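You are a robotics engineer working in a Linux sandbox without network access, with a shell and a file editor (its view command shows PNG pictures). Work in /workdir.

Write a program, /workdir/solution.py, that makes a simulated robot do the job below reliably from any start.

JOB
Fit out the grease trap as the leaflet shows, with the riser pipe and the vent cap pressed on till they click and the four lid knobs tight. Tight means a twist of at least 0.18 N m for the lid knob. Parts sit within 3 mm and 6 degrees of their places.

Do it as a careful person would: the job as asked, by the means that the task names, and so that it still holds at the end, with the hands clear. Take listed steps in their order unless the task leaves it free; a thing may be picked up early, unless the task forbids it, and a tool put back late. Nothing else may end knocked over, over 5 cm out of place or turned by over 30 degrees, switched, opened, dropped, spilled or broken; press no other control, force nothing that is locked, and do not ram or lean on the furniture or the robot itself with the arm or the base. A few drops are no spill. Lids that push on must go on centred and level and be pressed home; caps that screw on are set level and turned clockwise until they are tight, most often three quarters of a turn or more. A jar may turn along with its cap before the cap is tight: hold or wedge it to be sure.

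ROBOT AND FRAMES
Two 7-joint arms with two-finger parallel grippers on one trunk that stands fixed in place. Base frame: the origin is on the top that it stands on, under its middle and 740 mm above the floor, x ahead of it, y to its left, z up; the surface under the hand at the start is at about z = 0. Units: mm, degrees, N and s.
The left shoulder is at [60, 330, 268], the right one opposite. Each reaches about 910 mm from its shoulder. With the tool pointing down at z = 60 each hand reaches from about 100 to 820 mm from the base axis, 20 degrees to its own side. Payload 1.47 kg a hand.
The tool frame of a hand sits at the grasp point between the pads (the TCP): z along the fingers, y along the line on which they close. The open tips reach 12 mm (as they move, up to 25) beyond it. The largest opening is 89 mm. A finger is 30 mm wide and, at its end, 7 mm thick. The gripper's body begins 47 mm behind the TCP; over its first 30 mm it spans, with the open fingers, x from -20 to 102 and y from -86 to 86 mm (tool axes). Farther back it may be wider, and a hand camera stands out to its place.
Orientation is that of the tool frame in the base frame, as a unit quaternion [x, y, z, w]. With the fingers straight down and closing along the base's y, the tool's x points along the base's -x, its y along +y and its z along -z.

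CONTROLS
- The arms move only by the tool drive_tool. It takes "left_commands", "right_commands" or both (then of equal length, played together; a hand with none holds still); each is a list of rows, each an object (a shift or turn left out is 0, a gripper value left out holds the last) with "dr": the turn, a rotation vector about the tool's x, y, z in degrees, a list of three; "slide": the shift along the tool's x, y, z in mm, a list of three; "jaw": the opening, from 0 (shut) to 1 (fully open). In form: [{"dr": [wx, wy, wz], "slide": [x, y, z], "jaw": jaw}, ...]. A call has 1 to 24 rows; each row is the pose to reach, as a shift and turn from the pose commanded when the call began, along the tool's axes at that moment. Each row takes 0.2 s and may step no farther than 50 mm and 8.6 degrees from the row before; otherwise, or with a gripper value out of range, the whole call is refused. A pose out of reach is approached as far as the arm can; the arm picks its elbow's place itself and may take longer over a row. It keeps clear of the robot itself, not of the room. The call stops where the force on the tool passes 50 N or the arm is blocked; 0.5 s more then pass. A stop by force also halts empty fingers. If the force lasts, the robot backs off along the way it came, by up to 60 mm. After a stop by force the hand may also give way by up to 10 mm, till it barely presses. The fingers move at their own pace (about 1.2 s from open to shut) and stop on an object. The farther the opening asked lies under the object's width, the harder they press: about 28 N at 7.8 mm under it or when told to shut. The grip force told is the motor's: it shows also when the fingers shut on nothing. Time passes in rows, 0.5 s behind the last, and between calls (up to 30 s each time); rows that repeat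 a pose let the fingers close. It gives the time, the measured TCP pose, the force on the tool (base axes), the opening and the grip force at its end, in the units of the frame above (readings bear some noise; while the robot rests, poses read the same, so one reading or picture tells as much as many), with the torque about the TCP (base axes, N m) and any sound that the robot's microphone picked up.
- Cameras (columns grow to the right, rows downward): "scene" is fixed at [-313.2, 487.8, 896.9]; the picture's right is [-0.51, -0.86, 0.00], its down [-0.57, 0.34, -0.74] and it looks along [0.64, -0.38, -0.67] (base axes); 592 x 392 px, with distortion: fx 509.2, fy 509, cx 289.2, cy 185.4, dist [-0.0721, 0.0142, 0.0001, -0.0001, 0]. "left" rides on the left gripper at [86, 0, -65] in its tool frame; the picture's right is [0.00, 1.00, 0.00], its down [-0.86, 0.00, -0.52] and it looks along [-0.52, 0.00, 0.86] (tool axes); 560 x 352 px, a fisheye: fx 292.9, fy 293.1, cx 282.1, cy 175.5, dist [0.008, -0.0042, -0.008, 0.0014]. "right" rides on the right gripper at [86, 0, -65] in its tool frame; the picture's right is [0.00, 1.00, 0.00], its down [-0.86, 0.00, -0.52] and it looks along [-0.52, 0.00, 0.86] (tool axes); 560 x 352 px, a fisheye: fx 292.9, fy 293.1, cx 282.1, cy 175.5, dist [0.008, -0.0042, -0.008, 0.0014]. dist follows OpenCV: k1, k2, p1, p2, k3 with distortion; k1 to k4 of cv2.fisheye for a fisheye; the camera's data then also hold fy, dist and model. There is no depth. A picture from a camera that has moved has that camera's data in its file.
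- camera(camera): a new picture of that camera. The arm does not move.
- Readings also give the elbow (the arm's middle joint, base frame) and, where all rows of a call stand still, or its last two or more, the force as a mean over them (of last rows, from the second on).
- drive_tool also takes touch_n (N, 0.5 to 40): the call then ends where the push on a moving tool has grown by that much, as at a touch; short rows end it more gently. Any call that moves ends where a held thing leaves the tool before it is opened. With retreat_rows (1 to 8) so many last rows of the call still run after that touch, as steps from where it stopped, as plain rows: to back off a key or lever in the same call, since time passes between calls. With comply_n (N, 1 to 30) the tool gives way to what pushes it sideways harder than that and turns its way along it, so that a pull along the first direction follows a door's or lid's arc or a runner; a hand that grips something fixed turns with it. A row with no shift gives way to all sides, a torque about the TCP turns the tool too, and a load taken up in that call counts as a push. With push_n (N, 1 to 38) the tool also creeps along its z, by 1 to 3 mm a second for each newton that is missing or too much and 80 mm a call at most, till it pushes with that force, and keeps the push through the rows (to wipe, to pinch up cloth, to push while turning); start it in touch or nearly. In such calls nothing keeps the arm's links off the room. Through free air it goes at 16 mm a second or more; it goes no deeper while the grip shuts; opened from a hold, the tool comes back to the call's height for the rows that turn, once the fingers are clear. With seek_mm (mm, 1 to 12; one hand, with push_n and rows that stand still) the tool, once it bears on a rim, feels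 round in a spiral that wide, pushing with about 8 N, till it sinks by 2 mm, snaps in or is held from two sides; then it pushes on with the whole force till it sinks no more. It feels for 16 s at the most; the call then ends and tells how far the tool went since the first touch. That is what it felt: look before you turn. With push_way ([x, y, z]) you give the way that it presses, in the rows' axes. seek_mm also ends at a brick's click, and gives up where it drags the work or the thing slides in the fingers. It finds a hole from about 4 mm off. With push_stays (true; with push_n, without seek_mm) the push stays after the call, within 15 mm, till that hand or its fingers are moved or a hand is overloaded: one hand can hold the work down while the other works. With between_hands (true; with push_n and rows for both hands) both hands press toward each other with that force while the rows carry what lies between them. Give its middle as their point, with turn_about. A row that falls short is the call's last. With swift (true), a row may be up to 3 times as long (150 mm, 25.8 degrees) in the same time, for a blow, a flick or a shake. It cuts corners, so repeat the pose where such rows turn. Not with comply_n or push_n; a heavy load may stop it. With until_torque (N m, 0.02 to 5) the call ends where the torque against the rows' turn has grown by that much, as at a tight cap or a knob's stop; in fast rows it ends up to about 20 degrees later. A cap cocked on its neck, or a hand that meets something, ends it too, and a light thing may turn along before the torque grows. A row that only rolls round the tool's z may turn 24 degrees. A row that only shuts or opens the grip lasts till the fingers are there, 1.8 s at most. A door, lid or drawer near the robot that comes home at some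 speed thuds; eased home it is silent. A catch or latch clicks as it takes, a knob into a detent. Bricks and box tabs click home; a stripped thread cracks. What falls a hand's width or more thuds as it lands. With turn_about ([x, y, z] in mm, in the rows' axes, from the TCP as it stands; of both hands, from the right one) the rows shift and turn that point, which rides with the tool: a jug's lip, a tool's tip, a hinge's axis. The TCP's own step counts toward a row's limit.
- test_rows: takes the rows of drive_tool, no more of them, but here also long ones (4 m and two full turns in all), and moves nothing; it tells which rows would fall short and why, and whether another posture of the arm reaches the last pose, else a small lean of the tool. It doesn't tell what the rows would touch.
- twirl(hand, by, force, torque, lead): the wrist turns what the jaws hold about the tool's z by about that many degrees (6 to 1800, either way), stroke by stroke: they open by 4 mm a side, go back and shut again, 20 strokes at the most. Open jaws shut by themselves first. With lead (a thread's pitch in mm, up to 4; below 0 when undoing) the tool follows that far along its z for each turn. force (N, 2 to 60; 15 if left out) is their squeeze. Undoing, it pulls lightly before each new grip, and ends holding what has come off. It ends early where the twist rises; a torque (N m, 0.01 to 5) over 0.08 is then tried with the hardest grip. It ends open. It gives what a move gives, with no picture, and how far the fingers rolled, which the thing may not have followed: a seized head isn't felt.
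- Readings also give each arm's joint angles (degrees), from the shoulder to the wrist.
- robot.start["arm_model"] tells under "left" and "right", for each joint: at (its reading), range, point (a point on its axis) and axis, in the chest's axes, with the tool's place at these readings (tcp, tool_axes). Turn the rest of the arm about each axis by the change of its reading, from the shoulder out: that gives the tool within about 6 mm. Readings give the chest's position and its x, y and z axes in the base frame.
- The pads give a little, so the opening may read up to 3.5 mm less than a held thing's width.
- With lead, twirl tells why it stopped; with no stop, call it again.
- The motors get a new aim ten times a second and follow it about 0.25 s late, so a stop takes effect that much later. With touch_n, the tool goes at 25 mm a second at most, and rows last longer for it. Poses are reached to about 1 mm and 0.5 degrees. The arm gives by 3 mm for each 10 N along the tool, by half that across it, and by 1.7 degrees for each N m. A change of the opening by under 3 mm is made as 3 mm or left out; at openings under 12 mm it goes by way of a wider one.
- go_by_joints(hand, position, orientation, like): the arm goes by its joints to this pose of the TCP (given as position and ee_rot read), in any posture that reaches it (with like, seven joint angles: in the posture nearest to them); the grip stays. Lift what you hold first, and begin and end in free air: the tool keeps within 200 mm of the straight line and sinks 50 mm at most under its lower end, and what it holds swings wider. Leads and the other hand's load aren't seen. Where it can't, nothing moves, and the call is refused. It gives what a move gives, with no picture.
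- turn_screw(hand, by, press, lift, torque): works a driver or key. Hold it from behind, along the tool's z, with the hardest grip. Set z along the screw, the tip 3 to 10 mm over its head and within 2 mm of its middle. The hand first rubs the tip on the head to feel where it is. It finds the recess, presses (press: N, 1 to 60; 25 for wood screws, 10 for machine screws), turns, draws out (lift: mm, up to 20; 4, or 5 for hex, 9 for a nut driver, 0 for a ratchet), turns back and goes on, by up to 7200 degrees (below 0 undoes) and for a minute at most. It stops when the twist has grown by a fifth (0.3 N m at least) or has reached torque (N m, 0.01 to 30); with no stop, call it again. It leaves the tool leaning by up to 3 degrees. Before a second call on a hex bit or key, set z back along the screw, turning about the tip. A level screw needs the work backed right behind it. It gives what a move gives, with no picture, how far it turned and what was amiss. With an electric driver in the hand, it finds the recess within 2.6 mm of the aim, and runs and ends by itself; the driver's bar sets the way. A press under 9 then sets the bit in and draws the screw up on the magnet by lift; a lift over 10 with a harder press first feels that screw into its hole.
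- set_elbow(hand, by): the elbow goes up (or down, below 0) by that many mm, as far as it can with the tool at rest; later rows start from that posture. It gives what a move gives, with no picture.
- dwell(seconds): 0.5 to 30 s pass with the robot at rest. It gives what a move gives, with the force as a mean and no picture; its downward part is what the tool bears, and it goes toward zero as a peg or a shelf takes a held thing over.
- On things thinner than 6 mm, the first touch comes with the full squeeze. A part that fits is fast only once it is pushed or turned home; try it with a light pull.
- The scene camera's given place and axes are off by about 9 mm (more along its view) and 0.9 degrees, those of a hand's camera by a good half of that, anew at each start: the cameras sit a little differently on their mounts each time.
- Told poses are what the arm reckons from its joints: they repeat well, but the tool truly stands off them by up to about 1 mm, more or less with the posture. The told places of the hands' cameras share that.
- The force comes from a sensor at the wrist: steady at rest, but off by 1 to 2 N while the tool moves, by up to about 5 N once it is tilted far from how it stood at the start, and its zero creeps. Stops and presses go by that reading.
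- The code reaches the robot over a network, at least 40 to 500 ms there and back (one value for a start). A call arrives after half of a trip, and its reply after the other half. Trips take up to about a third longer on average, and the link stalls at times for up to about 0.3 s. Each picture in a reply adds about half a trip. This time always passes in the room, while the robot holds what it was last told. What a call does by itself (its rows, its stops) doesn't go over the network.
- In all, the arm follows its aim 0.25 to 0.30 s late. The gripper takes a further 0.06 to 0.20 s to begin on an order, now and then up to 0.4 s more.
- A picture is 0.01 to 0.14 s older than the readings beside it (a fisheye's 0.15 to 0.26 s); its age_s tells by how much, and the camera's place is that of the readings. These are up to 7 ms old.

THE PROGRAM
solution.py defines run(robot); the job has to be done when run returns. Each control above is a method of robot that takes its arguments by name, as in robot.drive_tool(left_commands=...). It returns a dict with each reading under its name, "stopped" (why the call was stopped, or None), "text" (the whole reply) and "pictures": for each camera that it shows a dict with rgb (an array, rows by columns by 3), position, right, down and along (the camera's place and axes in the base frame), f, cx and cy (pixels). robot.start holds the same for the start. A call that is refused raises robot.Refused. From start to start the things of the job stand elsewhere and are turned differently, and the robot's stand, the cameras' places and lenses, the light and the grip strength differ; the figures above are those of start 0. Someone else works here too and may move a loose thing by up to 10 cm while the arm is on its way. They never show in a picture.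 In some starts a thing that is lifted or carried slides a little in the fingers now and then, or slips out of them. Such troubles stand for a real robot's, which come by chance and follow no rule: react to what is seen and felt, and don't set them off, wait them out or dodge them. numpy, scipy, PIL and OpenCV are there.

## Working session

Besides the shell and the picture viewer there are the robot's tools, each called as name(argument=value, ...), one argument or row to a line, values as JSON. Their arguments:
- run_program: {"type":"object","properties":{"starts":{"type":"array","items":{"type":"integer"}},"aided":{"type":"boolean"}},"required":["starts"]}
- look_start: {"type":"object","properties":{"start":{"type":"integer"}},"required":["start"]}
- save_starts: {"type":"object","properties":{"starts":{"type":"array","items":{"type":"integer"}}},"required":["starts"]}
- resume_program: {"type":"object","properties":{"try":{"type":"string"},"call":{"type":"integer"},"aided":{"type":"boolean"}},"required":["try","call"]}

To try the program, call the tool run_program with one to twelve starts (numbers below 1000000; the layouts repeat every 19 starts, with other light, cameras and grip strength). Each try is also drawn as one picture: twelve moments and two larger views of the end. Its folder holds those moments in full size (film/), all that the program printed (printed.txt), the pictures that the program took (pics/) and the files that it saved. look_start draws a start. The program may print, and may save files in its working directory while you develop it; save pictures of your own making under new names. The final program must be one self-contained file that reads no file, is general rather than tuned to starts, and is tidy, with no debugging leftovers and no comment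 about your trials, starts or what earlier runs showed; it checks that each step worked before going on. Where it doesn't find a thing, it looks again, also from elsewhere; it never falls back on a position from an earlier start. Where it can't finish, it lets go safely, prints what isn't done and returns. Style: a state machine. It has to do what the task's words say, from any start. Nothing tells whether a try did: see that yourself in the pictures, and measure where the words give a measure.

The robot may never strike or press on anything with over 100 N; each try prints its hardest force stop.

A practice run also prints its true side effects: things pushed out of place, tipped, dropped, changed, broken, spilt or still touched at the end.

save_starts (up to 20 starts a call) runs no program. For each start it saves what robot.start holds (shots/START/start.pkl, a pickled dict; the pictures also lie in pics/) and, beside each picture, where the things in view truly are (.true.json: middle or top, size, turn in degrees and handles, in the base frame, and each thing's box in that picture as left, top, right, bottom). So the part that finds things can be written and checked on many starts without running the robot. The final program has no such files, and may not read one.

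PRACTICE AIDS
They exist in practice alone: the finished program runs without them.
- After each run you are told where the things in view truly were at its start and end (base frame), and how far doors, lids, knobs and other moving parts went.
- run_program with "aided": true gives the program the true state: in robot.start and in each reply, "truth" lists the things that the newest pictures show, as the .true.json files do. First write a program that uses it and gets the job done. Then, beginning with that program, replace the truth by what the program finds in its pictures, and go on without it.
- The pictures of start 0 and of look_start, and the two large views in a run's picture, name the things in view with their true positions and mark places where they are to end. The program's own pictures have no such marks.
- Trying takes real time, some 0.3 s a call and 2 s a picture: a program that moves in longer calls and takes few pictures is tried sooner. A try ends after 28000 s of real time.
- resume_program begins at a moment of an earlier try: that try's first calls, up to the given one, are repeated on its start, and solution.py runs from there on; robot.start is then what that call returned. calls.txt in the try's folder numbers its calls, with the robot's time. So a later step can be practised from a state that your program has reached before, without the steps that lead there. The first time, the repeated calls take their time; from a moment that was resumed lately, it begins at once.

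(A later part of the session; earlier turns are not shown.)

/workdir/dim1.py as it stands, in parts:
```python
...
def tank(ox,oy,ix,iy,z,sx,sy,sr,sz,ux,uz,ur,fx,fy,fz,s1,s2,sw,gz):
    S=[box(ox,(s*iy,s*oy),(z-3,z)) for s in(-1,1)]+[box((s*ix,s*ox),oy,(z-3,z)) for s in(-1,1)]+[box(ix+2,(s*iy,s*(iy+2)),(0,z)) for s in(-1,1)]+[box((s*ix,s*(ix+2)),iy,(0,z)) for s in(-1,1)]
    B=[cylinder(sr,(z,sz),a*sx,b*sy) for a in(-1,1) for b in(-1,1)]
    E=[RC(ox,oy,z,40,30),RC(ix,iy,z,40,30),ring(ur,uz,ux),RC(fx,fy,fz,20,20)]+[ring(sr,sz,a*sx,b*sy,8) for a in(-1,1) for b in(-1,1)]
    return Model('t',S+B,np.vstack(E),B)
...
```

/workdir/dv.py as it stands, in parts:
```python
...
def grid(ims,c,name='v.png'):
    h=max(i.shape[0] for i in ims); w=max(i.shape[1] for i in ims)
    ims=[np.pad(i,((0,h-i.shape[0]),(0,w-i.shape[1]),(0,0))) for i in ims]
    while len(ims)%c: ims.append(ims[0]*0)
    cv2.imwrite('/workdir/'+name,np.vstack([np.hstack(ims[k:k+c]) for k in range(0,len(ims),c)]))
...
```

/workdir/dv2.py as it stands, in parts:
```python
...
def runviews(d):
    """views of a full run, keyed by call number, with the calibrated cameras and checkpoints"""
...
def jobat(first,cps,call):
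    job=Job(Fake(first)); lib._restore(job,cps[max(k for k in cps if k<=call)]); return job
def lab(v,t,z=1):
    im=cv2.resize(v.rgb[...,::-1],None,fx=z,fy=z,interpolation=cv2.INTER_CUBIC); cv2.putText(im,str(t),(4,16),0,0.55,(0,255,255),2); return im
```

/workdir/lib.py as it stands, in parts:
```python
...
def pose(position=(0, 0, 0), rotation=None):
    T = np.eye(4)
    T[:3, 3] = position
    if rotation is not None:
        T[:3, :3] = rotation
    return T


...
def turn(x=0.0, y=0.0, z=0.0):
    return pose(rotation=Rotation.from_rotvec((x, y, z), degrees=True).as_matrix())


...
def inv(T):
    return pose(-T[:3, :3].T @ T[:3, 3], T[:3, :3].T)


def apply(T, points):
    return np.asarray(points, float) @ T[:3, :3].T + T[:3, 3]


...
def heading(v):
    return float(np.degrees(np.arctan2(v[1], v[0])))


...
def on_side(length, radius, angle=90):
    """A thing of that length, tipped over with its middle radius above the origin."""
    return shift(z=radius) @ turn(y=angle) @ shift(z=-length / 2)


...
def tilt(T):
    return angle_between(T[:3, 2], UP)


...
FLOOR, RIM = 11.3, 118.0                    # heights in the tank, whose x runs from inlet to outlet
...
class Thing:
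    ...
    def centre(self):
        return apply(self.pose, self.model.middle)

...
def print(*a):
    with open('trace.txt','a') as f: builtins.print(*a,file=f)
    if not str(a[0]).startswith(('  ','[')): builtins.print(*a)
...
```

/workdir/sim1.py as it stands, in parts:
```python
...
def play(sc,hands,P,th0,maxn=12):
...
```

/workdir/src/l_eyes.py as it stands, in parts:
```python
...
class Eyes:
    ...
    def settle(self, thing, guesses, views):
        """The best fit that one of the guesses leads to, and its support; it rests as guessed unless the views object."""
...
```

```bash
cd /workdir && cat src/g_find.py
```

```text
# ---------------------------------------------------------------------------
# Finding things
# ---------------------------------------------------------------------------

CELL = 3.0
VIVID = ("red", "yellow", "blue")


@dataclass
class Sign:
    """How a thing in one attitude shows from above: a patch of colour at some height."""
    colour: str
    height: float
    half: tuple                     # half the patch's length and width, or its radius
    attitudes: list                 # the thing's poses that give this patch, seen from its middle on the ground


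def round_attitudes(length, radius, count=8):
    return [np.eye(4), on_side(length, length / 2, 180)] + turned(on_side(length, radius), count)


def roughly(*attitudes):
    return [turn(z=yaw) @ T for T in attitudes for yaw in (0, -4, 4, -8, 8)]


SIGNS = {
    "tank": [Sign("grey", RIM, (135, 96), [np.eye(4)])],
    "closed tank": [Sign("grey", RIM + LID_THICKNESS, (135, 96), [np.eye(4)])],
    "lid": [Sign("grey", 17, (135, 96), [shift(z=10), np.eye(4)])],
    "leaflet": [Sign("paper", 0, (45, 210), turned(shift(x=-45), 2))],
    "inlet baffle": [Sign("red", 98, (7, 27), roughly(np.eye(4))),
                     Sign("red", 9, (9, 27), roughly(*turned(on_side(2 * 94, 6.1, 87.2), 2)))],
    "outlet baffle": [Sign("blue", 94, (7, 27), roughly(np.eye(4))),
                      Sign("blue", 9, (9, 27), roughly(*turned(on_side(2 * 90, 6.1, 87.1), 2)))],
    "basket": [Sign("yellow", 60, (34, 64), roughly(np.eye(4), *turned(on_side(70, 33), 2)))],
    "riser": [Sign("grey", 20, (27, 20), turned(on_side(52, 19.3), 2)),
              Sign("grey", 45, (21,), [np.eye(4), on_side(52, 26, 180)])],
    "knob": [Sign("black", 14, (15,), round_attitudes(20, 13.5))],
    "cap": [Sign("blue", 12, (16,), round_attitudes(19, 15))],
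}


def overhead(views, masks, colours, z):
    """The mean share of the colours on the plane at height z, and how well each cell was seen."""
    grid = plane_grid(z, CELL)
    total, weight = np.zeros((2,) + grid.shape[:2], np.float32)
    for view, mask in zip(views, masks):
        eye = view.eye[:3, 3]
        near = np.hypot(grid[..., 0] - eye[0], grid[..., 1] - eye[1]) < 2.3 * (eye[2] - z)
        if not near.any():
            continue
        window = tuple(slice(k.min(), k.max() + 1) for k in np.nonzero(near))
        pixels = view.project(grid[window])
        seen = ramp(sample(mask, pixels), 0.8, 1) * ramp(unit(eye - grid[window])[..., 2], 0.4, 0.8)
        seen *= view.camera.covers(pixels)
        total[window] += seen * sample(sum(view.share(colour) for colour in colours), pixels)
        weight[window] += seen
    return total / (weight + 1e-3), np.minimum(weight, 1)


def best_run(values):
    """The slice with the largest sum."""
    sums = np.r_[0, np.cumsum(values)]
    end = np.argmax(sums - np.minimum.accumulate(sums))
    return slice(np.argmin(sums[:end + 1]), end)


def patch_kernels(half, yaw, border):
    """The inside of a patch and a border around it, on the overhead grid."""
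    n = int((np.linalg.norm(half) + 1.5 * border + 3) / CELL)
    cells = np.stack(np.mgrid[-n:n + 1, -n:n + 1, 0:1], axis=-1)[:, :, 0] * CELL
    shape = cylinder(half[0], (-999, 999)) if len(half) == 1 else box(*half, 999).moved(turn(z=yaw))
    distance = shape.distance(cells)
    inside = ramp(distance, 1, -2) * (distance > -2 * border)
    around = ramp(distance, 0, 3) * (distance < border + 2)
    return [(kernel / kernel.sum()).astype(np.float32) for kernel in (inside, around)]


def spot(sign, views, masks, ground, region, count):
    """The likeliest places of a sign, as pairs of a score and the pose of the patch's middle on the ground."""
    share, seen = overhead(views, masks, [sign.colour], ground + sign.height)
    small = max(sign.half) < 40
    yaws = [0] if len(sign.half) == 1 else np.arange(0, 180, 10 if small else 4)
    scores = []
    for yaw in yaws:
        inside, around = ([cv2.filter2D(image, -1, kernel, borderType=cv2.BORDER_CONSTANT) for image in (share * seen, seen)]
                          for kernel in patch_kernels(sign.half, yaw, 8 if small else 14))
        scores.append(inside[0] / np.maximum(inside[1], 0.6) - (around[0] + 0.02) / (around[1] + 0.04))
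    best, which = np.max(scores, axis=0) * region, np.argmax(scores, axis=0)
    grid, places = plane_grid(ground, CELL), []
    while len(places) < count and best.max() > 0.25:
        cell = np.unravel_index(best.argmax(), best.shape)
        places.append((float(best[cell]), flat(*grid[cell], yaws[which[cell]])))
        best[np.linalg.norm(grid - grid[cell], axis=-1) < 1.7 * max(sign.half)] = 0
    return places


def view_worth(model, T, view, others):
    """Grows with how many of the model's edges the view shows, and how large."""
    pixels = view.project(apply(T, model.outline(T, view, others)[:, :3])).astype(np.float32)
    return len(pixels) * np.sqrt(cv2.contourArea(cv2.convexHull(pixels))) if len(pixels) > 2 else 0.0


def best_views(model, T, views, others, count):
    worth = [view_worth(model, T, view, others) for view in views]
    return [views[k] for k in np.argsort(worth)[::-1][:count] if worth[k] > 0.25 * max(worth)]


def match(model, guesses, views, others, freedom):
    """Fits each guess; gives the pairs of pose and support, the best first."""
    def ranked(poses, reaches):
        fits = [fit_pose(model, T, views, freedom, reaches, others) for T in poses]
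        if model.name in ("knob", "cap"):
            fits = [(T, support * (0.6 if end_evidence(model, T, views, others) < 0 else 1)) for T, support in fits]
        return sorted(fits, key=lambda fit: -fit[1])

    return ranked([T for T, _ in ranked(guesses, (7, 4))[:4]], (3, 2, 2))


END_FOR_END = shift(z=52) @ turn(y=180)
HALF_TURN = turn(z=180)


def mark_evidence(model, T, views, others):
    """Positive where the model's marks show as at T, negative where they show as with it turned half round."""
    evidence = 0.0
    for view, (marks, colour), (sign, P) in itertools.product(views, model.marks, ((1, T), (-1, T @ HALF_TURN))):
        points = apply(P, marks)
        points = points[view.sees(points, others) & view.sees(points, moved(model.solids, P), -1.0)]
        if len(points) > 3:
            evidence += 2 * sign * float(sample(view.share(colour), view.project(points)[None]).mean())
    return evidence


def end_evidence(model, T, views, others):
    """Positive where a knob shows its brass insert at the top of T, or a cap its hollow at the foot; negative if reversed."""
    barrel, evidence = model.barrels[0].moved(T), 0.0
    for view in views:
        facing = 90 - angle_between(view.eye[:3, 3] - barrel.frame[:3, 3], T[:3, 2])
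        rings = [ring(radius, np.sign(facing) * barrel.half[2])[:, :3] for radius in (3, 4.5, 6, 9.5, 13.2)]
        points = apply(barrel.frame, rings)
        if abs(facing) > 25 and view.sees(points.reshape(-1, 3), others).mean() > 0.9:
            tones = sample(view.tones, view.project(points))
            brass = np.ptp(np.percentile(tones[:4] @ (1, 1, -2), (30, 92))) - 0.27
            smooth = 0.25 - np.mean(tones[4] - tones[3])
            evidence += np.sign(facing) * np.clip(10 * (brass if model.name == "knob" else smooth), -1, 2)
    return evidence


def socket_evidence(T, views, others):
    """Positive where the riser's wide socket lies at the foot of T, negative where it lies at the top.

    The socket shows by its width and by the thin line of its step."""
    widths, lines = [], []
    for view in views:
        eye = apply(inv(T), view.eye[:3, 3])
        if not 27 < angle_between(eye - (0, 0, 26), UP) < 153:
            continue
        swell = []
        for zone in ((2, 14), (38, 50)):
            edges = flanks(cylinder(19.2, zone), eye, 1.0)
            points, outward = apply(T, edges[:, :3]), unit(edges[:, :3] * (1, 1, 0)) @ T[:3, :3].T
            found, normal, strength = search_edges(view, view.tones, placed(T, edges), 4)
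            pixels = view.project(points)
            offset = np.sum((found - pixels) * normal, axis=1) / np.sum((view.project(points + outward) - pixels) * normal, axis=1)
            offset[~view.sees(points, others) | (strength < 0.15)] = np.nan
            swell.append([np.nanmedian(side) if np.isfinite(side).sum() > 4 else np.nan for side in offset.reshape(2, -1)])
        widths.append(np.clip(np.sum(np.subtract(*swell)) / 2, -1, 1))
        contrast = []
        for z in (16, 36):
            arc = ring(19.2, z, count=90)[:, :3]
            arc = arc[(np.sum(unit(arc * (1, 1, 0)) * unit(eye - arc), axis=1) > 0.25) & view.sees(apply(T, arc), others)]
            if len(arc) < 10:
                break
            strips = apply(T, arc[:, None] + np.arange(-4, 4.1, 0.25)[:, None] * UP)
            profile = sample(view.tones, view.project(strips)).mean(axis=(0, 2))
            contrast.append(np.abs(2 * profile[6:-6] - profile[:-12] - profile[12:]).max())
        if len(contrast) == 2:
            lines.append(np.clip((contrast[0] - contrast[1]) / 0.08, -1, 1))
    return float(np.nansum(widths) + np.sum(lines))


# ---------------------------------------------------------------------------
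# Finding a thing that has fallen and may lie any way
# ---------------------------------------------------------------------------

def sweep(model, attitudes, shifts, views, others, count=10):
    """The poses, out of all the attitudes at all the shifts, along whose outlines the views show most edges."""
    scores = np.zeros((len(attitudes), len(shifts)))
    for view in views:
        down, right = np.gradient(view.tones.mean(axis=-1))
        grain = np.dstack([down ** 2 - right ** 2, -2 * right * down]) / (right ** 2 + down ** 2 + 0.04 ** 2)[..., None]
        grain = cv2.GaussianBlur(grain, (0, 0), 1.2) * view.clear_pixels(others, apply(attitudes[0], model.middle)[2])[..., None]
        for score, T in zip(scores, attitudes):
            edges = placed(T, model.edges_toward(apply(inv(T), view.eye[:3, 3])))[::2]
            pixels = view.project(edges[:, :3] + shifts[:, None])
            u, v = unit(view.project(edges[:, :3] + edges[:, 3:] + shifts[:, None]) - pixels).transpose(2, 0, 1)
            score += np.sum(sample(grain, pixels) * np.dstack([u * u - v * v, 2 * u * v]), axis=2).mean(axis=1)
    poses = []
    for _ in range(count):
        attitude, place = np.unravel_index(scores.argmax(), scores.shape)
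        poses.append(pose(shifts[place]) @ attitudes[attitude])
        scores[:, np.linalg.norm(shifts - shifts[place], axis=1) < 9] = -np.inf
    return poses


def colour_clouds(colour, views, others, region, count):
    """Clouds of points over the region that have the colour in the views that see them, the largest first."""
    grid = plane_grid(0, CELL)[::2, ::2] + np.arange(3, 200, 2 * CELL)[:, None, None, None] * UP
    inside = np.broadcast_to(region[::2, ::2], grid.shape[:3]).copy()
    points, shares = grid[inside], []
    for view in views:
        pixels = view.project(points)
        column, row = np.clip(pixels, 0, view.camera.size - 1).round().astype(int).T
        shares.append(view.camera.covers(pixels) & (cv2.blur(view.share(colour), (3, 3))[row, column] > 0.4))
    kept = np.sum(shares, axis=0) > 1
    seen = np.array([view.sees(points[kept], others) for view in views])
    votes = (np.array(shares)[:, kept] & seen).sum(axis=0)
    apart = np.min([solid.distance(points[kept]) for solid in others], axis=0) > 2
    kept[kept] = apart & (votes > 1) & (votes > 0.75 * seen.sum(axis=0))
    inside[inside] = kept
    labels, _ = ndimage.label(inside, np.ones((3, 3, 3)))
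    sizes = np.bincount(labels[inside], minlength=1)
    return [grid[labels == label] for label in np.argsort(-sizes)[:count] if sizes[label] > 5]


WAYS = ring(1, 0, count=16)[:, :2]


def extent(view, colour, cloud):
    """How far the patch of colour that shows the cloud reaches in each of the ways, or None without such a patch."""
    labels, _ = ndimage.label(cv2.blur(view.share(colour), (3, 3)) > 0.4)
    column, row = view.project(cloud[view.sees(cloud)]).round().astype(int).T
    hits = np.bincount(labels[row, column], minlength=1)
    hits[0] = 0
    pixels = np.argwhere((hits > 0.1 * len(cloud))[np.minimum(labels, len(hits) - 1)] & (labels < len(hits)))
    return (pixels[:, ::-1] @ WAYS.T).max(axis=0) if len(pixels) else None


def fill_patches(model, T, patches, others):
    """Moves the model from T until its painted part fills the patches, pairs of a view and an extent.

    Gives the pose and the mean miss in pixels."""
    points = np.vstack([solid.skin(8 if solid.round else 200) for solid in model.solids[:model.painted]])
    for _ in range(8):
        frame = pose(apply(T, points).mean(axis=0))
        trials = np.array([apply(frame @ twist(six) @ inv(frame) @ T, points) for six in np.vstack([np.zeros(6), np.eye(6)])])
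        misses = []
        for view, reach in patches:
            spread = view.project(trials) @ WAYS.T
            miss = spread.max(axis=1) - reach
            misses.append(miss * ((miss[0] < 0) | view.sees(trials[0], others)[spread[0].argmax(axis=0)]))
        misses = np.hstack(misses)
        J = (misses[1:] - misses[0]).T
        weighted = J.T / np.hypot(1, misses[0] / 3)
        T = frame @ twist(-np.linalg.solve(weighted @ J + 0.3 * np.eye(6), weighted @ misses[0])) @ inv(frame) @ T
    return T, np.abs(misses[0]).mean()


def tumbled_poses(model, cloud, views, others):
    """Poses in which the model would fill a cloud of its colour."""
    colour, centre = SIGNS[model.name][0].colour, cloud.mean(axis=0)
    patches = [patch for patch in ((view, extent(view, colour, cloud)) for view in views) if patch[1] is not None]
    if len(patches) < 2:
        return []
    if model.barrels:
        attitudes = [pose(rotation=T[:3, :3]) for sign in SIGNS[model.name] for T in sign.attitudes]
    else:
        length = np.linalg.svd(cloud - centre, full_matrices=False)[2][0]
        along = pose(rotation=Rotation.align_vectors([length], [(0, 1, 0)])[0].as_matrix())
        attitudes = [along @ turn(y=roll) for roll in range(0, 360, 10)]
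    middle = (model.paint.min(axis=0) + model.paint.max(axis=0)) / 2
    fits = [fill_patches(model, pose(centre) @ T @ pose(-middle), patches, others) for T in attitudes]
    fits = [fit for fit in fits if apply(fit[0], model.skin)[:, 2].min() > -15]
    return [T for T, miss in fits if miss < min(6, 1.5 * min(fit[1] for fit in fits) + 0.5)]
```

```bash
cd /workdir && cat sim2.py sim4.py | cut -c1-260; cat > t54.py <<'E'
from dv2 import *
from sim1 import play
V,cps,R,first=runviews('runs/036_start112')
grid([lab(V[k],k) for k in sorted(V) if 200<k<=239][:6],2)
for call in (214,239):
    job=jobat(first,cps,call); P=job.planner; th=job.thing; vs=[V[k] for k in sorted(V) if call-6<k<=call]
    print((inv(job.scene.tank.pose)@th.pose).round(2))
    T=pose((*th.centre[:2],FLOOR))@turn(z=heading(th.pose[:3,2]))@on_side(102,4,87.2)
    T,s=job.eyes.settle(th,[T],vs); print(s,apply(T,th.model.middle),tilt(T)); th.pose=T
    print(play(job.scene,job.hands,P,th))
E
python3 t54.py
```

```text
from sim1 import *
from dv2 import jobat
def real(d,name,state='PLAN'):
    d='runs/'+d; first=pickle.load(open(d+'/first.pkl','rb')); cps={k:pickle.loads(v) for k,v in pickle.load(open(d+'/cps.pkl','rb')).items()}
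    k=[k for k,c in sorted(cps.items()) if c['thing'] is not None and c['things'][c['thing']]['model']==name and c['state'] in('PLAN','PICK')][0]
    job=jobat(first,cps,k); job.planner.refused.clear()
    for h in job.hands: h.joints=REST; h.parked=True
    return job.scene,job.hands,job.planner
if __name__=='__main__':
  name=sys.argv[1].replace('_',' '); kind=sys.argv[2]
  for s in map(int,sys.argv[3:]):
    rng=np.random.default_rng(s)
    for k in range(2):
        sc,hands,P=real('023_start%d'%s,name); th=sc.named(name)[0]; home=th.centre
        for _ in range(999):
            p=home+rng.random()*(sc.tank.centre-home)+rng.normal(0,50,3); 
            rest=th.part.rests[-1][0] if kind=='flat' else turn(y=rng.choice([20,30,45,60]))
            T=flat(p[0],p[1],sc.ground(p),rng.uniform(0,360))@rest
            if kind!='flat': T=raised(T,sc.ground(p)-apply(T,th.model.skin)[:,2].min())
            if clearance(apply(T,th.model.skin),sc.solids([th]))>0 and clearance(apply(T,th.model.skin),sc.boards)>-1: break
        g=plane_grid(0,CELL)[sc.table]
        th.pose=T; print(s,(g[:,1].min()-sc.tank.pose[1,3]).round(),(g[:,1].max()-sc.tank.pose[1,3]).round(),th.centre.round(),'yaw %d t%d'%(bearing(T),tilt(T)),' | '.join(play(sc,hands,P,th)))
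from sim2 import *
FIRST[0]=1
name='riser'
for s in map(int,sys.argv[1:]):
    rng=np.random.default_rng(s)
    for k in range(4):
        sc,hands,P=real('023_start%d'%s,name); th=sc.named(name)[0]; tk=sc.tank.pose; ob=sc.obstacles([th]); ok=lambda T:clearance(apply(T,th.model.skin),ob)>0
        while 1:
            T=tk@flat(rng.uniform(-110,110),rng.uniform(-60,60),FLOOR+.2,rng.uniform(0,360))@th.part.rests[-1][0]
            if ok(T): break
        w=unit(np.cross(UP,T[:3,2]))
        while ok(pose(w)@T): T=pose(w)@T
        th.pose=T; print(s,apply(inv(tk),th.centre)[:2].round(),'axis %d'%wrap(heading((inv(tk)@T)[:3,2]),180),' | '.join(play(sc,hands,P,th)),apply(inv(tk),th.centre)[:2].round(),flush=True)
[[  0.03   1.    -0.08 -17.45]
 [ -0.17  -0.07  -0.98  42.46]
 [ -0.98   0.04   0.17   0.51]
 [  0.     0.     0.     1.  ]]
0.49455562183749335 [263.48 -56.72  15.3 ] 87.2
['DRAG [-8. 20.]', 'CLEAR2 None', 'NO PLAN 2s']
[[  0.03   1.    -0.06 -21.1 ]
 [ -0.17  -0.05  -0.98  62.75]
 [ -0.98   0.04   0.17   0.51]
 [  0.     0.     0.     1.  ]]
0.5210209044338403 [263.1  -36.52  15.3 ] 87.2
['CLEAR2 None', 'NO PLAN 2s']
```

View /workdir/v.png

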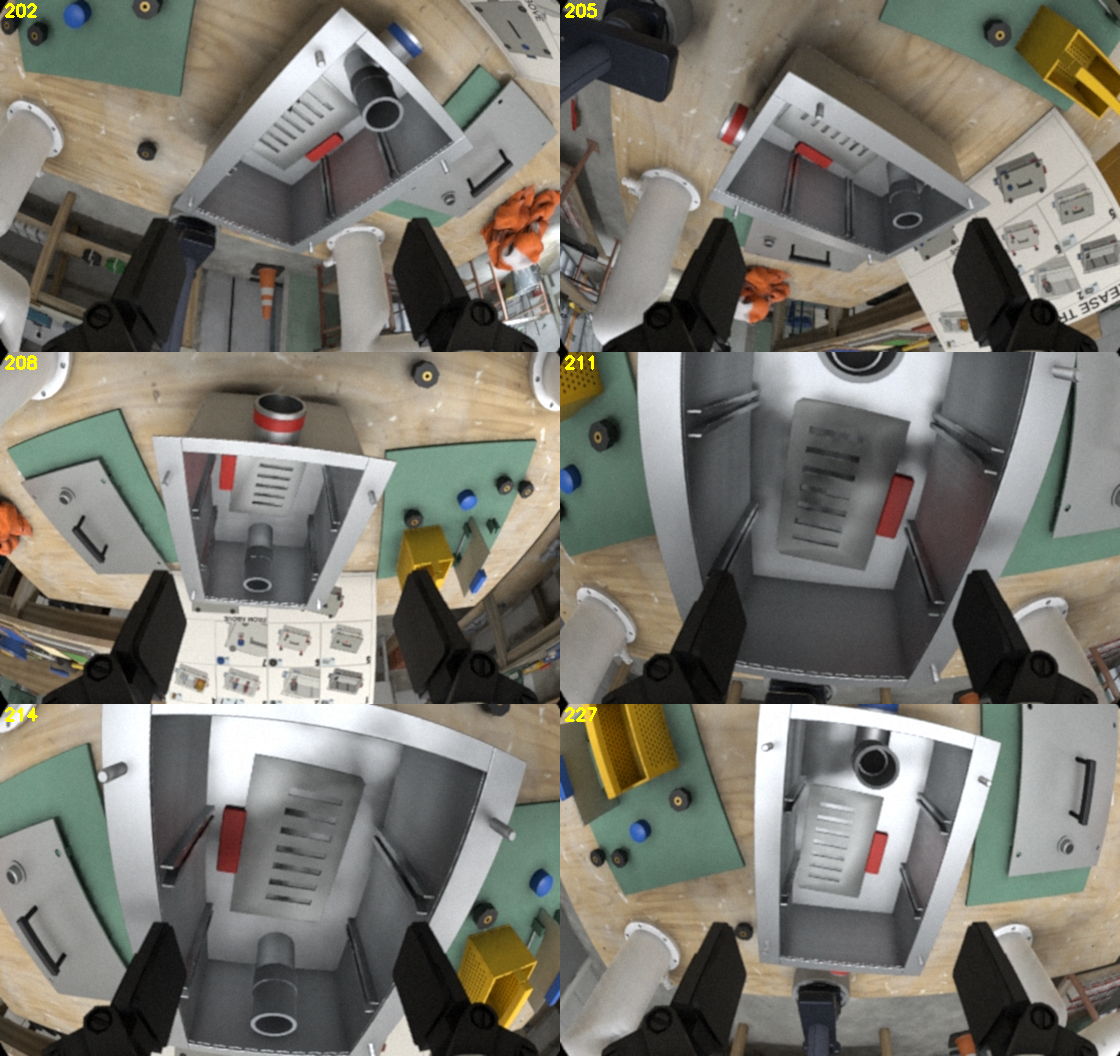

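```bash
cd /workdir; cat cfg.txt; cat build.sh; wc -l src/*
```

```text
{'resumes': [('036_start105', 318, [678.7, 58.0, -835.3, 438.0, 230.3, 313.6, 178.5]), ('036_start108', 335, [795.9, 58.7, -836.6, 437.8, 113.8, 178.2, 177.3])], 'hook': 'h3.py', 'until': 'x', 'drops': {}}#!/bin/bash
# build.sh extra... : core sources followed by the given files
cd /workdir; cat src/[a-y]_*.py "$@" > solution.py; python3 -c "import ast;ast.parse(open('solution.py').read())"
   100 src/a_geom.py
   156 src/b_shapes.py
   105 src/c_arm.py
   229 src/d_view.py
    95 src/e_fit.py
   185 src/f_parts.py
   277 src/g_find.py
   133 src/h_scene.py
   126 src/i_hand.py
   384 src/j_plan.py
    45 src/k_move.py
   260 src/l_eyes.py
   409 src/m_job.py
  2504 total
```

```bash
cd /workdir; ls; ls src; wc src/*; cat src/a_geom.py src/b_shapes.py src/c_arm.py
```

```text
T38.pkl
base0.py
build.sh
cal0.py
cal1.py
cal2.py
cal3.py
cal_0.pkl
cal_1.pkl
cal_10.pkl
cal_13.pkl
cal_17.pkl
cal_3.pkl
cal_4.pkl
cal_5.pkl
cal_6.pkl
cal_7.pkl
cfg.txt
col.py
dbg.py
det1.py
det2.py
det3.py
devlog.py
devrun.py
dim1.py
dim2.py
dim3.py
dv.py
dv2.py
e1.py
e2.py
e3.py
e4.py
e5.py
e6.py
ed.py
h1.py
h2.py
h3.py
inh.py
lib.py
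ln.sh
m0.png
m12.png
m18.png
m6.png
meas.py
mklib.sh
mont.py
om.py
pics
pics.py
pics2.py
q1.py
refs.py
rl.py
rs.py
rs.sh
runs
s1.txt
s2.txt
shots
sim0.py
sim1.py
sim2.py
sim3.py
sim4.py
simall.sh
solution.py
src
src_bak_1105
src_bak_1630
src_bak_1750
src_v1
start0
t30.py
t31.py
t32.py
t33.py
t34.py
t35.py
t36.py
t37.py
t38.py
t40.py
t41.npy
t41.py
t42.py
t43.py
t44.py
t45.py
t46.py
t47.py
t48.py
t50.py
t51.py
t52.py
t53.py
t54.py
t_data.py
t_man1.py
t_man2.py
t_meas.py
t_probe.py
t_probe2.py
t_settle.py
t_survey.py
tl.py
tmp1.py
tr.sh
v.png
v2.png
x_hand.py
a_geom.py
b_shapes.py
c_arm.py
d_view.py
e_fit.py
f_parts.py
g_find.py
h_scene.py
i_hand.py
j_plan.py
k_move.py
l_eyes.py
m_job.py
   100    286   2379 src/a_geom.py
   156    842   6500 src/b_shapes.py
   105    711   5506 src/c_arm.py
   229   1464  11726 src/d_view.py
    95    506   4099 src/e_fit.py
   185   1371   9899 src/f_parts.py
   277   1787  14494 src/g_find.py
   133    795   6399 src/h_scene.py
   126    557   5456 src/i_hand.py
   384   2463  20270 src/j_plan.py
    45    182   1824 src/k_move.py
   260   1677  14324 src/l_eyes.py
   409   1742  17693 src/m_job.py
  2504  14383 120569 total
import itertools
from dataclasses import dataclass, field, replace
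from enum import Enum, auto
from functools import cached_property, lru_cache

import cv2
import numpy as np
from scipy import ndimage
from scipy.optimize import least_squares
from scipy.spatial.transform import Rotation

HANDS = ("left", "right")
UP = np.array([0.0, 0.0, 1.0])


# ---------------------------------------------------------------------------
# Poses (4 x 4 matrices; mm and degrees)
# ---------------------------------------------------------------------------

def pose(position=(0, 0, 0), rotation=None):
    T = np.eye(4)
    T[:3, 3] = position
    if rotation is not None:
        T[:3, :3] = rotation
    return T


def shift(x=0.0, y=0.0, z=0.0):
    return pose((x, y, z))


def turn(x=0.0, y=0.0, z=0.0):
    return pose(rotation=Rotation.from_rotvec((x, y, z), degrees=True).as_matrix())


def twist(six):
    return shift(*six[:3]) @ turn(*six[3:6])


def inv(T):
    return pose(-T[:3, :3].T @ T[:3, 3], T[:3, :3].T)


def apply(T, points):
    return np.asarray(points, float) @ T[:3, :3].T + T[:3, 3]


def rotvec(T):
    return Rotation.from_matrix(T[:3, :3]).as_rotvec(degrees=True)


def unit(v):
    v = np.asarray(v, float)
    return v / np.maximum(np.linalg.norm(v, axis=-1, keepdims=True), 1e-9)


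def angle_between(a, b):
    return float(np.degrees(np.arccos(np.clip(unit(a) @ unit(b), -1, 1))))


def ramp(value, low, high):
    return np.clip((value - low) / (high - low), 0, 1)


def heading(v):
    return float(np.degrees(np.arctan2(v[1], v[0])))


def wrap(angle, period=360.0):
    return (angle + period / 2) % period - period / 2


def flat(x, y, z=0.0, yaw=0.0):
    return shift(x, y, z) @ turn(z=yaw)


def tool_pose(position, yaw, pitch=0.0):
    """Fingers down, the camera looking toward yaw; pitch swings the fingers that way too."""
    return pose(position) @ turn(z=yaw) @ turn(y=180 - pitch)


def on_side(length, radius, angle=90):
    """A thing of that length, tipped over with its middle radius above the origin."""
    return shift(z=radius) @ turn(y=angle) @ shift(z=-length / 2)


def turned(T, count, span=360):
    return [turn(z=span * k / count) @ T for k in range(count)]


def raised(T, height):
    return shift(z=height) @ T


def tilt(T):
    return angle_between(T[:3, 2], UP)


def bearing(T):
    return wrap(heading(T[:3, 1]) - 90)


# ---------------------------------------------------------------------------
# Solids, for hiding and for keeping clear
# ---------------------------------------------------------------------------

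@dataclass
class Solid:
    """A box, or a cylinder about its z."""
    frame: np.ndarray
    half: np.ndarray
    round: bool = False

    def moved(self, T):
        return Solid(T @ self.frame, self.half, self.round)

    def distance(self, points):
        p = np.abs((points - self.frame[:3, 3]) @ self.frame[:3, :3])
        if self.round:
            d = np.stack([np.hypot(p[..., 0], p[..., 1]) - self.half[0], p[..., 2] - self.half[2]], axis=-1)
        else:
            d = p - self.half
        return np.linalg.norm(np.maximum(d, 0), axis=-1) + np.minimum(d.max(axis=-1), 0)

    def hides(self, points, eye, grow=0.0):
        """Which of the points this solid, made larger by grow, hides from eye."""
        origin = (eye - self.frame[:3, 3]) @ self.frame[:3, :3]
        way = (points - eye) @ self.frame[:3, :3] + 1e-9
        half = np.maximum(self.half + grow, 0.2)
        a, b = (-half - origin) / way, (half - origin) / way
        enter, leave = np.minimum(a, b).max(axis=-1), np.maximum(a, b).min(axis=-1)
        if self.round:
            square = way[..., 0] ** 2 + way[..., 1] ** 2
            middle = -(way[..., :2] @ origin[:2]) / square
            reach = np.sqrt(np.maximum(middle ** 2 - (origin[:2] @ origin[:2] - half[0] ** 2) / square, 0))
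            enter, leave = np.maximum(enter, middle - reach), np.minimum(leave, middle + reach)
        return np.maximum(enter, 0) < np.minimum(leave, 1)

    def skin(self, step):
        """Points on the surface, about step apart."""
        ticks = [np.linspace(-h, h, int(np.ceil(2 * h / step)) + 1) for h in self.half]
        p = np.stack(np.meshgrid(*ticks, indexing="ij"), axis=-1).reshape(-1, 3)
        p = p[np.any(np.abs(p) > self.half - 1e-6, axis=1)]
        if self.round:
            p[:, :2] = unit(p[:, :2]) * np.abs(p[:, :2]).max(axis=1, keepdims=True)
        return apply(self.frame, p)


def box(x, y, z):
    """A box from its ranges; a single number n stands for -n to n."""
    low, high = np.array([(-r, r) if np.isscalar(r) else sorted(r) for r in (x, y, z)], float).T
    return Solid(pose((low + high) / 2), (high - low) / 2)


def cylinder(radius, z, x=0.0, y=0.0):
    return Solid(shift(x, y, (z[0] + z[1]) / 2), np.array([radius, radius, (z[1] - z[0]) / 2]), True)


def rod(a, b, radius):
    a, b = np.array(a, float), np.array(b, float)
    axis = Rotation.align_vectors([b - a], [UP])[0].as_matrix()
    return Solid(pose((a + b) / 2, axis), np.array([radius, radius, np.linalg.norm(b - a) / 2]), True)


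def moved(solids, T):
    return [solid.moved(T) for solid in solids]


def skin(solids, step):
    return np.concatenate([solid.skin(step) for solid in solids])


def clearance(points, solids, limit=40.0):
    """The least distance from the points to the solids and the table, up to limit."""
    points = points.reshape(-1, 3)
    low, high = points.min(axis=0), points.max(axis=0)
    least = limit
    for solid in solids:
        centre, extent = solid.frame[:3, 3], np.abs(solid.frame[:3, :3]) @ solid.half + least
        if np.all((centre + extent > low) & (centre - extent < high)):
            near = points[np.all(np.abs(points - centre) < extent, axis=1)]
            if len(near):
                least = min(least, solid.distance(near).min())
    return least


# ---------------------------------------------------------------------------
# Edges, as rows of a point and the edge's direction there
# ---------------------------------------------------------------------------

def line(a, b, step=4.0):
    a, b = np.array(a, float), np.array(b, float)
    count = max(2, int(np.linalg.norm(b - a) / step))
    share = (np.arange(count)[:, None] + 0.5) / count
    return np.hstack([a + share * (b - a), np.tile(unit(b - a), (count, 1))])


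def rectangle(x, y, z, step=4.0):
    corners = [(-x, -y, z), (x, -y, z), (x, y, z), (-x, y, z)]
    return np.vstack([line(corners[i - 1], corners[i], step) for i in range(4)])


def ring(radius, z, x=0.0, y=0.0, count=32):
    a = np.linspace(0, 2 * np.pi, count, endpoint=False)
    return np.column_stack([x + radius * np.cos(a), y + radius * np.sin(a), z + 0 * a, -np.sin(a), np.cos(a), 0 * a])


def wireframe(solid, step=3.0):
    edges = []
    for axis in range(3):
        for signs in itertools.product((-1, 1), repeat=2):
            ends = [np.insert(signs, axis, end) * solid.half for end in (-1, 1)]
            edges.append(line(*apply(solid.frame, ends), step))
    return np.vstack(edges)


def flanks(solid, eye, step=2.0):
    """The two straight outlines of a cylinder as seen from eye."""
    local = apply(inv(solid.frame), eye)
    radius, length = solid.half[0], solid.half[2]
    spread = np.arccos(min(1.0, radius / max(np.hypot(*local[:2]), 1e-6)))
    edges = []
    for a in np.arctan2(local[1], local[0]) + np.array([-spread, spread]):
        ends = [(radius * np.cos(a), radius * np.sin(a), z) for z in (-length, length)]
        edges.append(line(*apply(solid.frame, ends), step))
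    return np.vstack(edges)


# ---------------------------------------------------------------------------
# The gripper, in its tool frame
# ---------------------------------------------------------------------------

FULL_OPENING = 88.9
NOMINAL_MOUNT = shift(86, 0, -65) @ turn(y=-31.2) @ turn(z=90)


def tip_depth(opening):
    """How far the finger tips reach beyond the TCP; they swing on 55 mm links."""
    return float(np.sqrt(55 ** 2 - (opening / 2 - 8.5) ** 2) - 29.8)


def fingers(opening):
    inner, tip = opening / 2, tip_depth(opening)
    knuckle = np.interp(opening, (0, 40, 89), (54, 71, 87))
    solids = []
    for s in (-1, 1):
        solids += [box(16, (s * inner, s * (inner + 7.5)), (tip - 14, tip)),
                   box(16, (s * inner, s * (inner + 14)), (tip - 42, tip - 14)),
                   box(14, (s * inner, s * (inner + 25)), (tip - 75, tip - 42)),
                   box(11, (s * inner, s * (inner + 37)), (tip - 75, tip - 51)),
                   box(9, (s * inner, s * knuckle), (tip - 100, tip - 59))]
    return solids


PALM = [box(24, 54, (-160, -46)), box(31, 42, (-100, -52)), box(38, 42, (-160, -100)), box((-62, -31), 19, (-122, -82)),
        rod((37, 0, -125), (86, 0, -92), 7), cylinder(53, (-250, -160)), box(15, 16, (-28, 2)).moved(NOMINAL_MOUNT)]


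# ---------------------------------------------------------------------------
# Arm kinematics
# ---------------------------------------------------------------------------

# Out to the side, with the shoulder's housing turned away from the work.
REST = np.array([-150.0, 15, 60, 75, 10, 95, 0])


class Arm:
    """Forward and inverse kinematics of one arm, for many postures at once."""

    JOINT_MARGIN = np.array([5, 5, 5, 7, 3, 5, 8])

    def __init__(self, start, hand):
        model = start["arm_model"][hand]
        chest = pose(start["chest position"], np.array(start["chest axes"]).T)
        self.side = 1 if hand == "left" else -1
        self.reference = np.array(model["at"])
        self.low, self.high = np.array(model["range"]).T
        self.points = apply(chest, model["point"])
        self.axes = unit(np.array(model["axis"]) @ chest[:3, :3].T)
        self.tool = chest @ pose(model["tcp"], Rotation.from_matrix(np.array(model["tool_axes"]).T).as_matrix())
        self.shoulder = self.points[0]
        self.cross = np.array([np.cross(np.eye(3), axis) for axis in self.axes])
        self.rest_pose = self.forward(REST)[0][0]

    def forward(self, q):
        """Tool poses, joint points and joint axes for the postures in the rows of q."""
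        q = np.atleast_2d(q)
        angle = np.radians(q - self.reference)[..., None, None]
        steps = np.eye(3) + np.sin(angle) * self.cross + (1 - np.cos(angle)) * (self.cross @ self.cross)
        R, t = np.tile(np.eye(3), (len(q), 1, 1)), np.zeros((len(q), 3))
        points, axes = np.empty((len(q), 7, 3)), np.empty((len(q), 7, 3))
        for j in range(7):
            points[:, j], axes[:, j] = R @ self.points[j] + t, R @ self.axes[j]
            R = R @ steps[:, j]
            t = points[:, j] - R @ self.points[j]
        T = np.tile(np.eye(4), (len(q), 1, 1))
        T[:, :3, :3], T[:, :3, 3] = R, t
        return T @ self.tool, points, axes

    def solve(self, goal, seeds, rounds=40):
        """The postures for goal that the seeds lead to; the upper arm's roll stays as seeded."""
        q = np.array(np.atleast_2d(seeds), float)
        for _ in range(rounds):
            T, points, axes = self.forward(q)
            spin = Rotation.from_matrix(goal[:3, :3] @ T[:, :3, :3].transpose(0, 2, 1)).as_rotvec()
            error = np.hstack([goal[:3, 3] - T[:, :3, 3], 300 * spin])
            if np.abs(error).max() < 0.2:
                break
            J = np.concatenate([np.cross(axes, T[:, None, :3, 3] - points), 300 * axes], axis=2)
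            J[:, 2] = 0
            step = np.degrees(J @ np.linalg.solve(J.transpose(0, 2, 1) @ J + 100 * np.eye(6), error[..., None]))[..., 0]
            q += step / np.maximum(1, np.abs(step).max(axis=1, keepdims=True) / 30)
        return q, np.abs(error).max(axis=1) < 1

    def allowed(self, q):
        """Within the joints' ranges, and with the wrist not flipped over."""
        inside = (q > self.low + self.JOINT_MARGIN) & (q < self.high - self.JOINT_MARGIN)
        return np.all(inside, axis=-1) & (np.abs(q[..., 4]) < 118) & (q[..., 5] > -45)

    def postures(self, goal):
        """Elbow-up postures that reach goal, the most relaxed first."""
        wrist = goal[:3, 3] - 246 * goal[:3, 2] - self.shoulder
        base = -self.side * heading(wrist)
        seeds = [[base - roll, -10, roll, 120, twist5, twist6, 0]
                 for roll in (0, -30, 30, -60, 60) for twist5, twist6 in ((0, 65), (80, 40), (-80, 40), (0, -20))]
        q, reached = self.solve(goal, seeds)
        q = wrap(q[reached])
        q = q[self.allowed(q)]
        found = []
        for candidate in sorted(q, key=self.strain):
            if all(np.abs(candidate - other).max() > 5 for other in found):
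                found.append(candidate)
        return found

    def legs(self, start, goal):
        """Splits a move by the joints until the tool stays near a straight line on each part."""
        path = self.forward(np.linspace(start, goal, 9))[0][:, :3, 3]
        bulge = np.linalg.norm(path - np.linspace(path[0], path[-1], 9), axis=1).max()
        if bulge < 130 and path[:, 2].min() > min(path[0, 2], path[-1, 2]) - 30:
            return [goal]
        middle = (start + goal) / 2
        return self.legs(start, middle) + self.legs(middle, goal)

    def waypoints(self, start, goal):
        """Postures with the hand held higher, between and beside two others."""
        found = [start + share * (goal - start) + (swing, -rise, 0, bend, 0, rise - bend, 0) for share, swing, rise, bend
                 in itertools.product((0.25, 0.5, 0.75), (0, -20, 20), (4, 10, 18), (0, -20, 20))]
        for share, swing, (shoulder, elbow) in itertools.product(
                (0, 0.25, 0.5, 0.75, 1), (0, -25, 25), ((-25, 115), (-10, 95), (-35, 130), (5, 70), (-20, 90))):
            q = start + share * (goal - start)
            found.append([q[0] + swing + q[2], shoulder, 0, elbow, 0, 180 - shoulder - elbow, q[6]])
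            if abs(q[4]) > 30:
                found.append([q[0] + swing, shoulder, q[2], elbow, *q[4:]])
        found = np.array(found)
        return found[self.allowed(found)]

    @staticmethod
    def strain(q):
        """How far a posture is from an easy one: turned back, stretched, folded, or with the wrist near a stop."""
        return (max(0, q[0] - 85) / 4 + abs(q[2]) / 35 + max(0, 55 - q[3]) / 10 + max(0, q[3] - 158) / 4 + abs(q[4]) / 90
                + max(0, 20 - abs(q[5])) / 8 + max(0, abs(q[6]) - 140) / 20)
```

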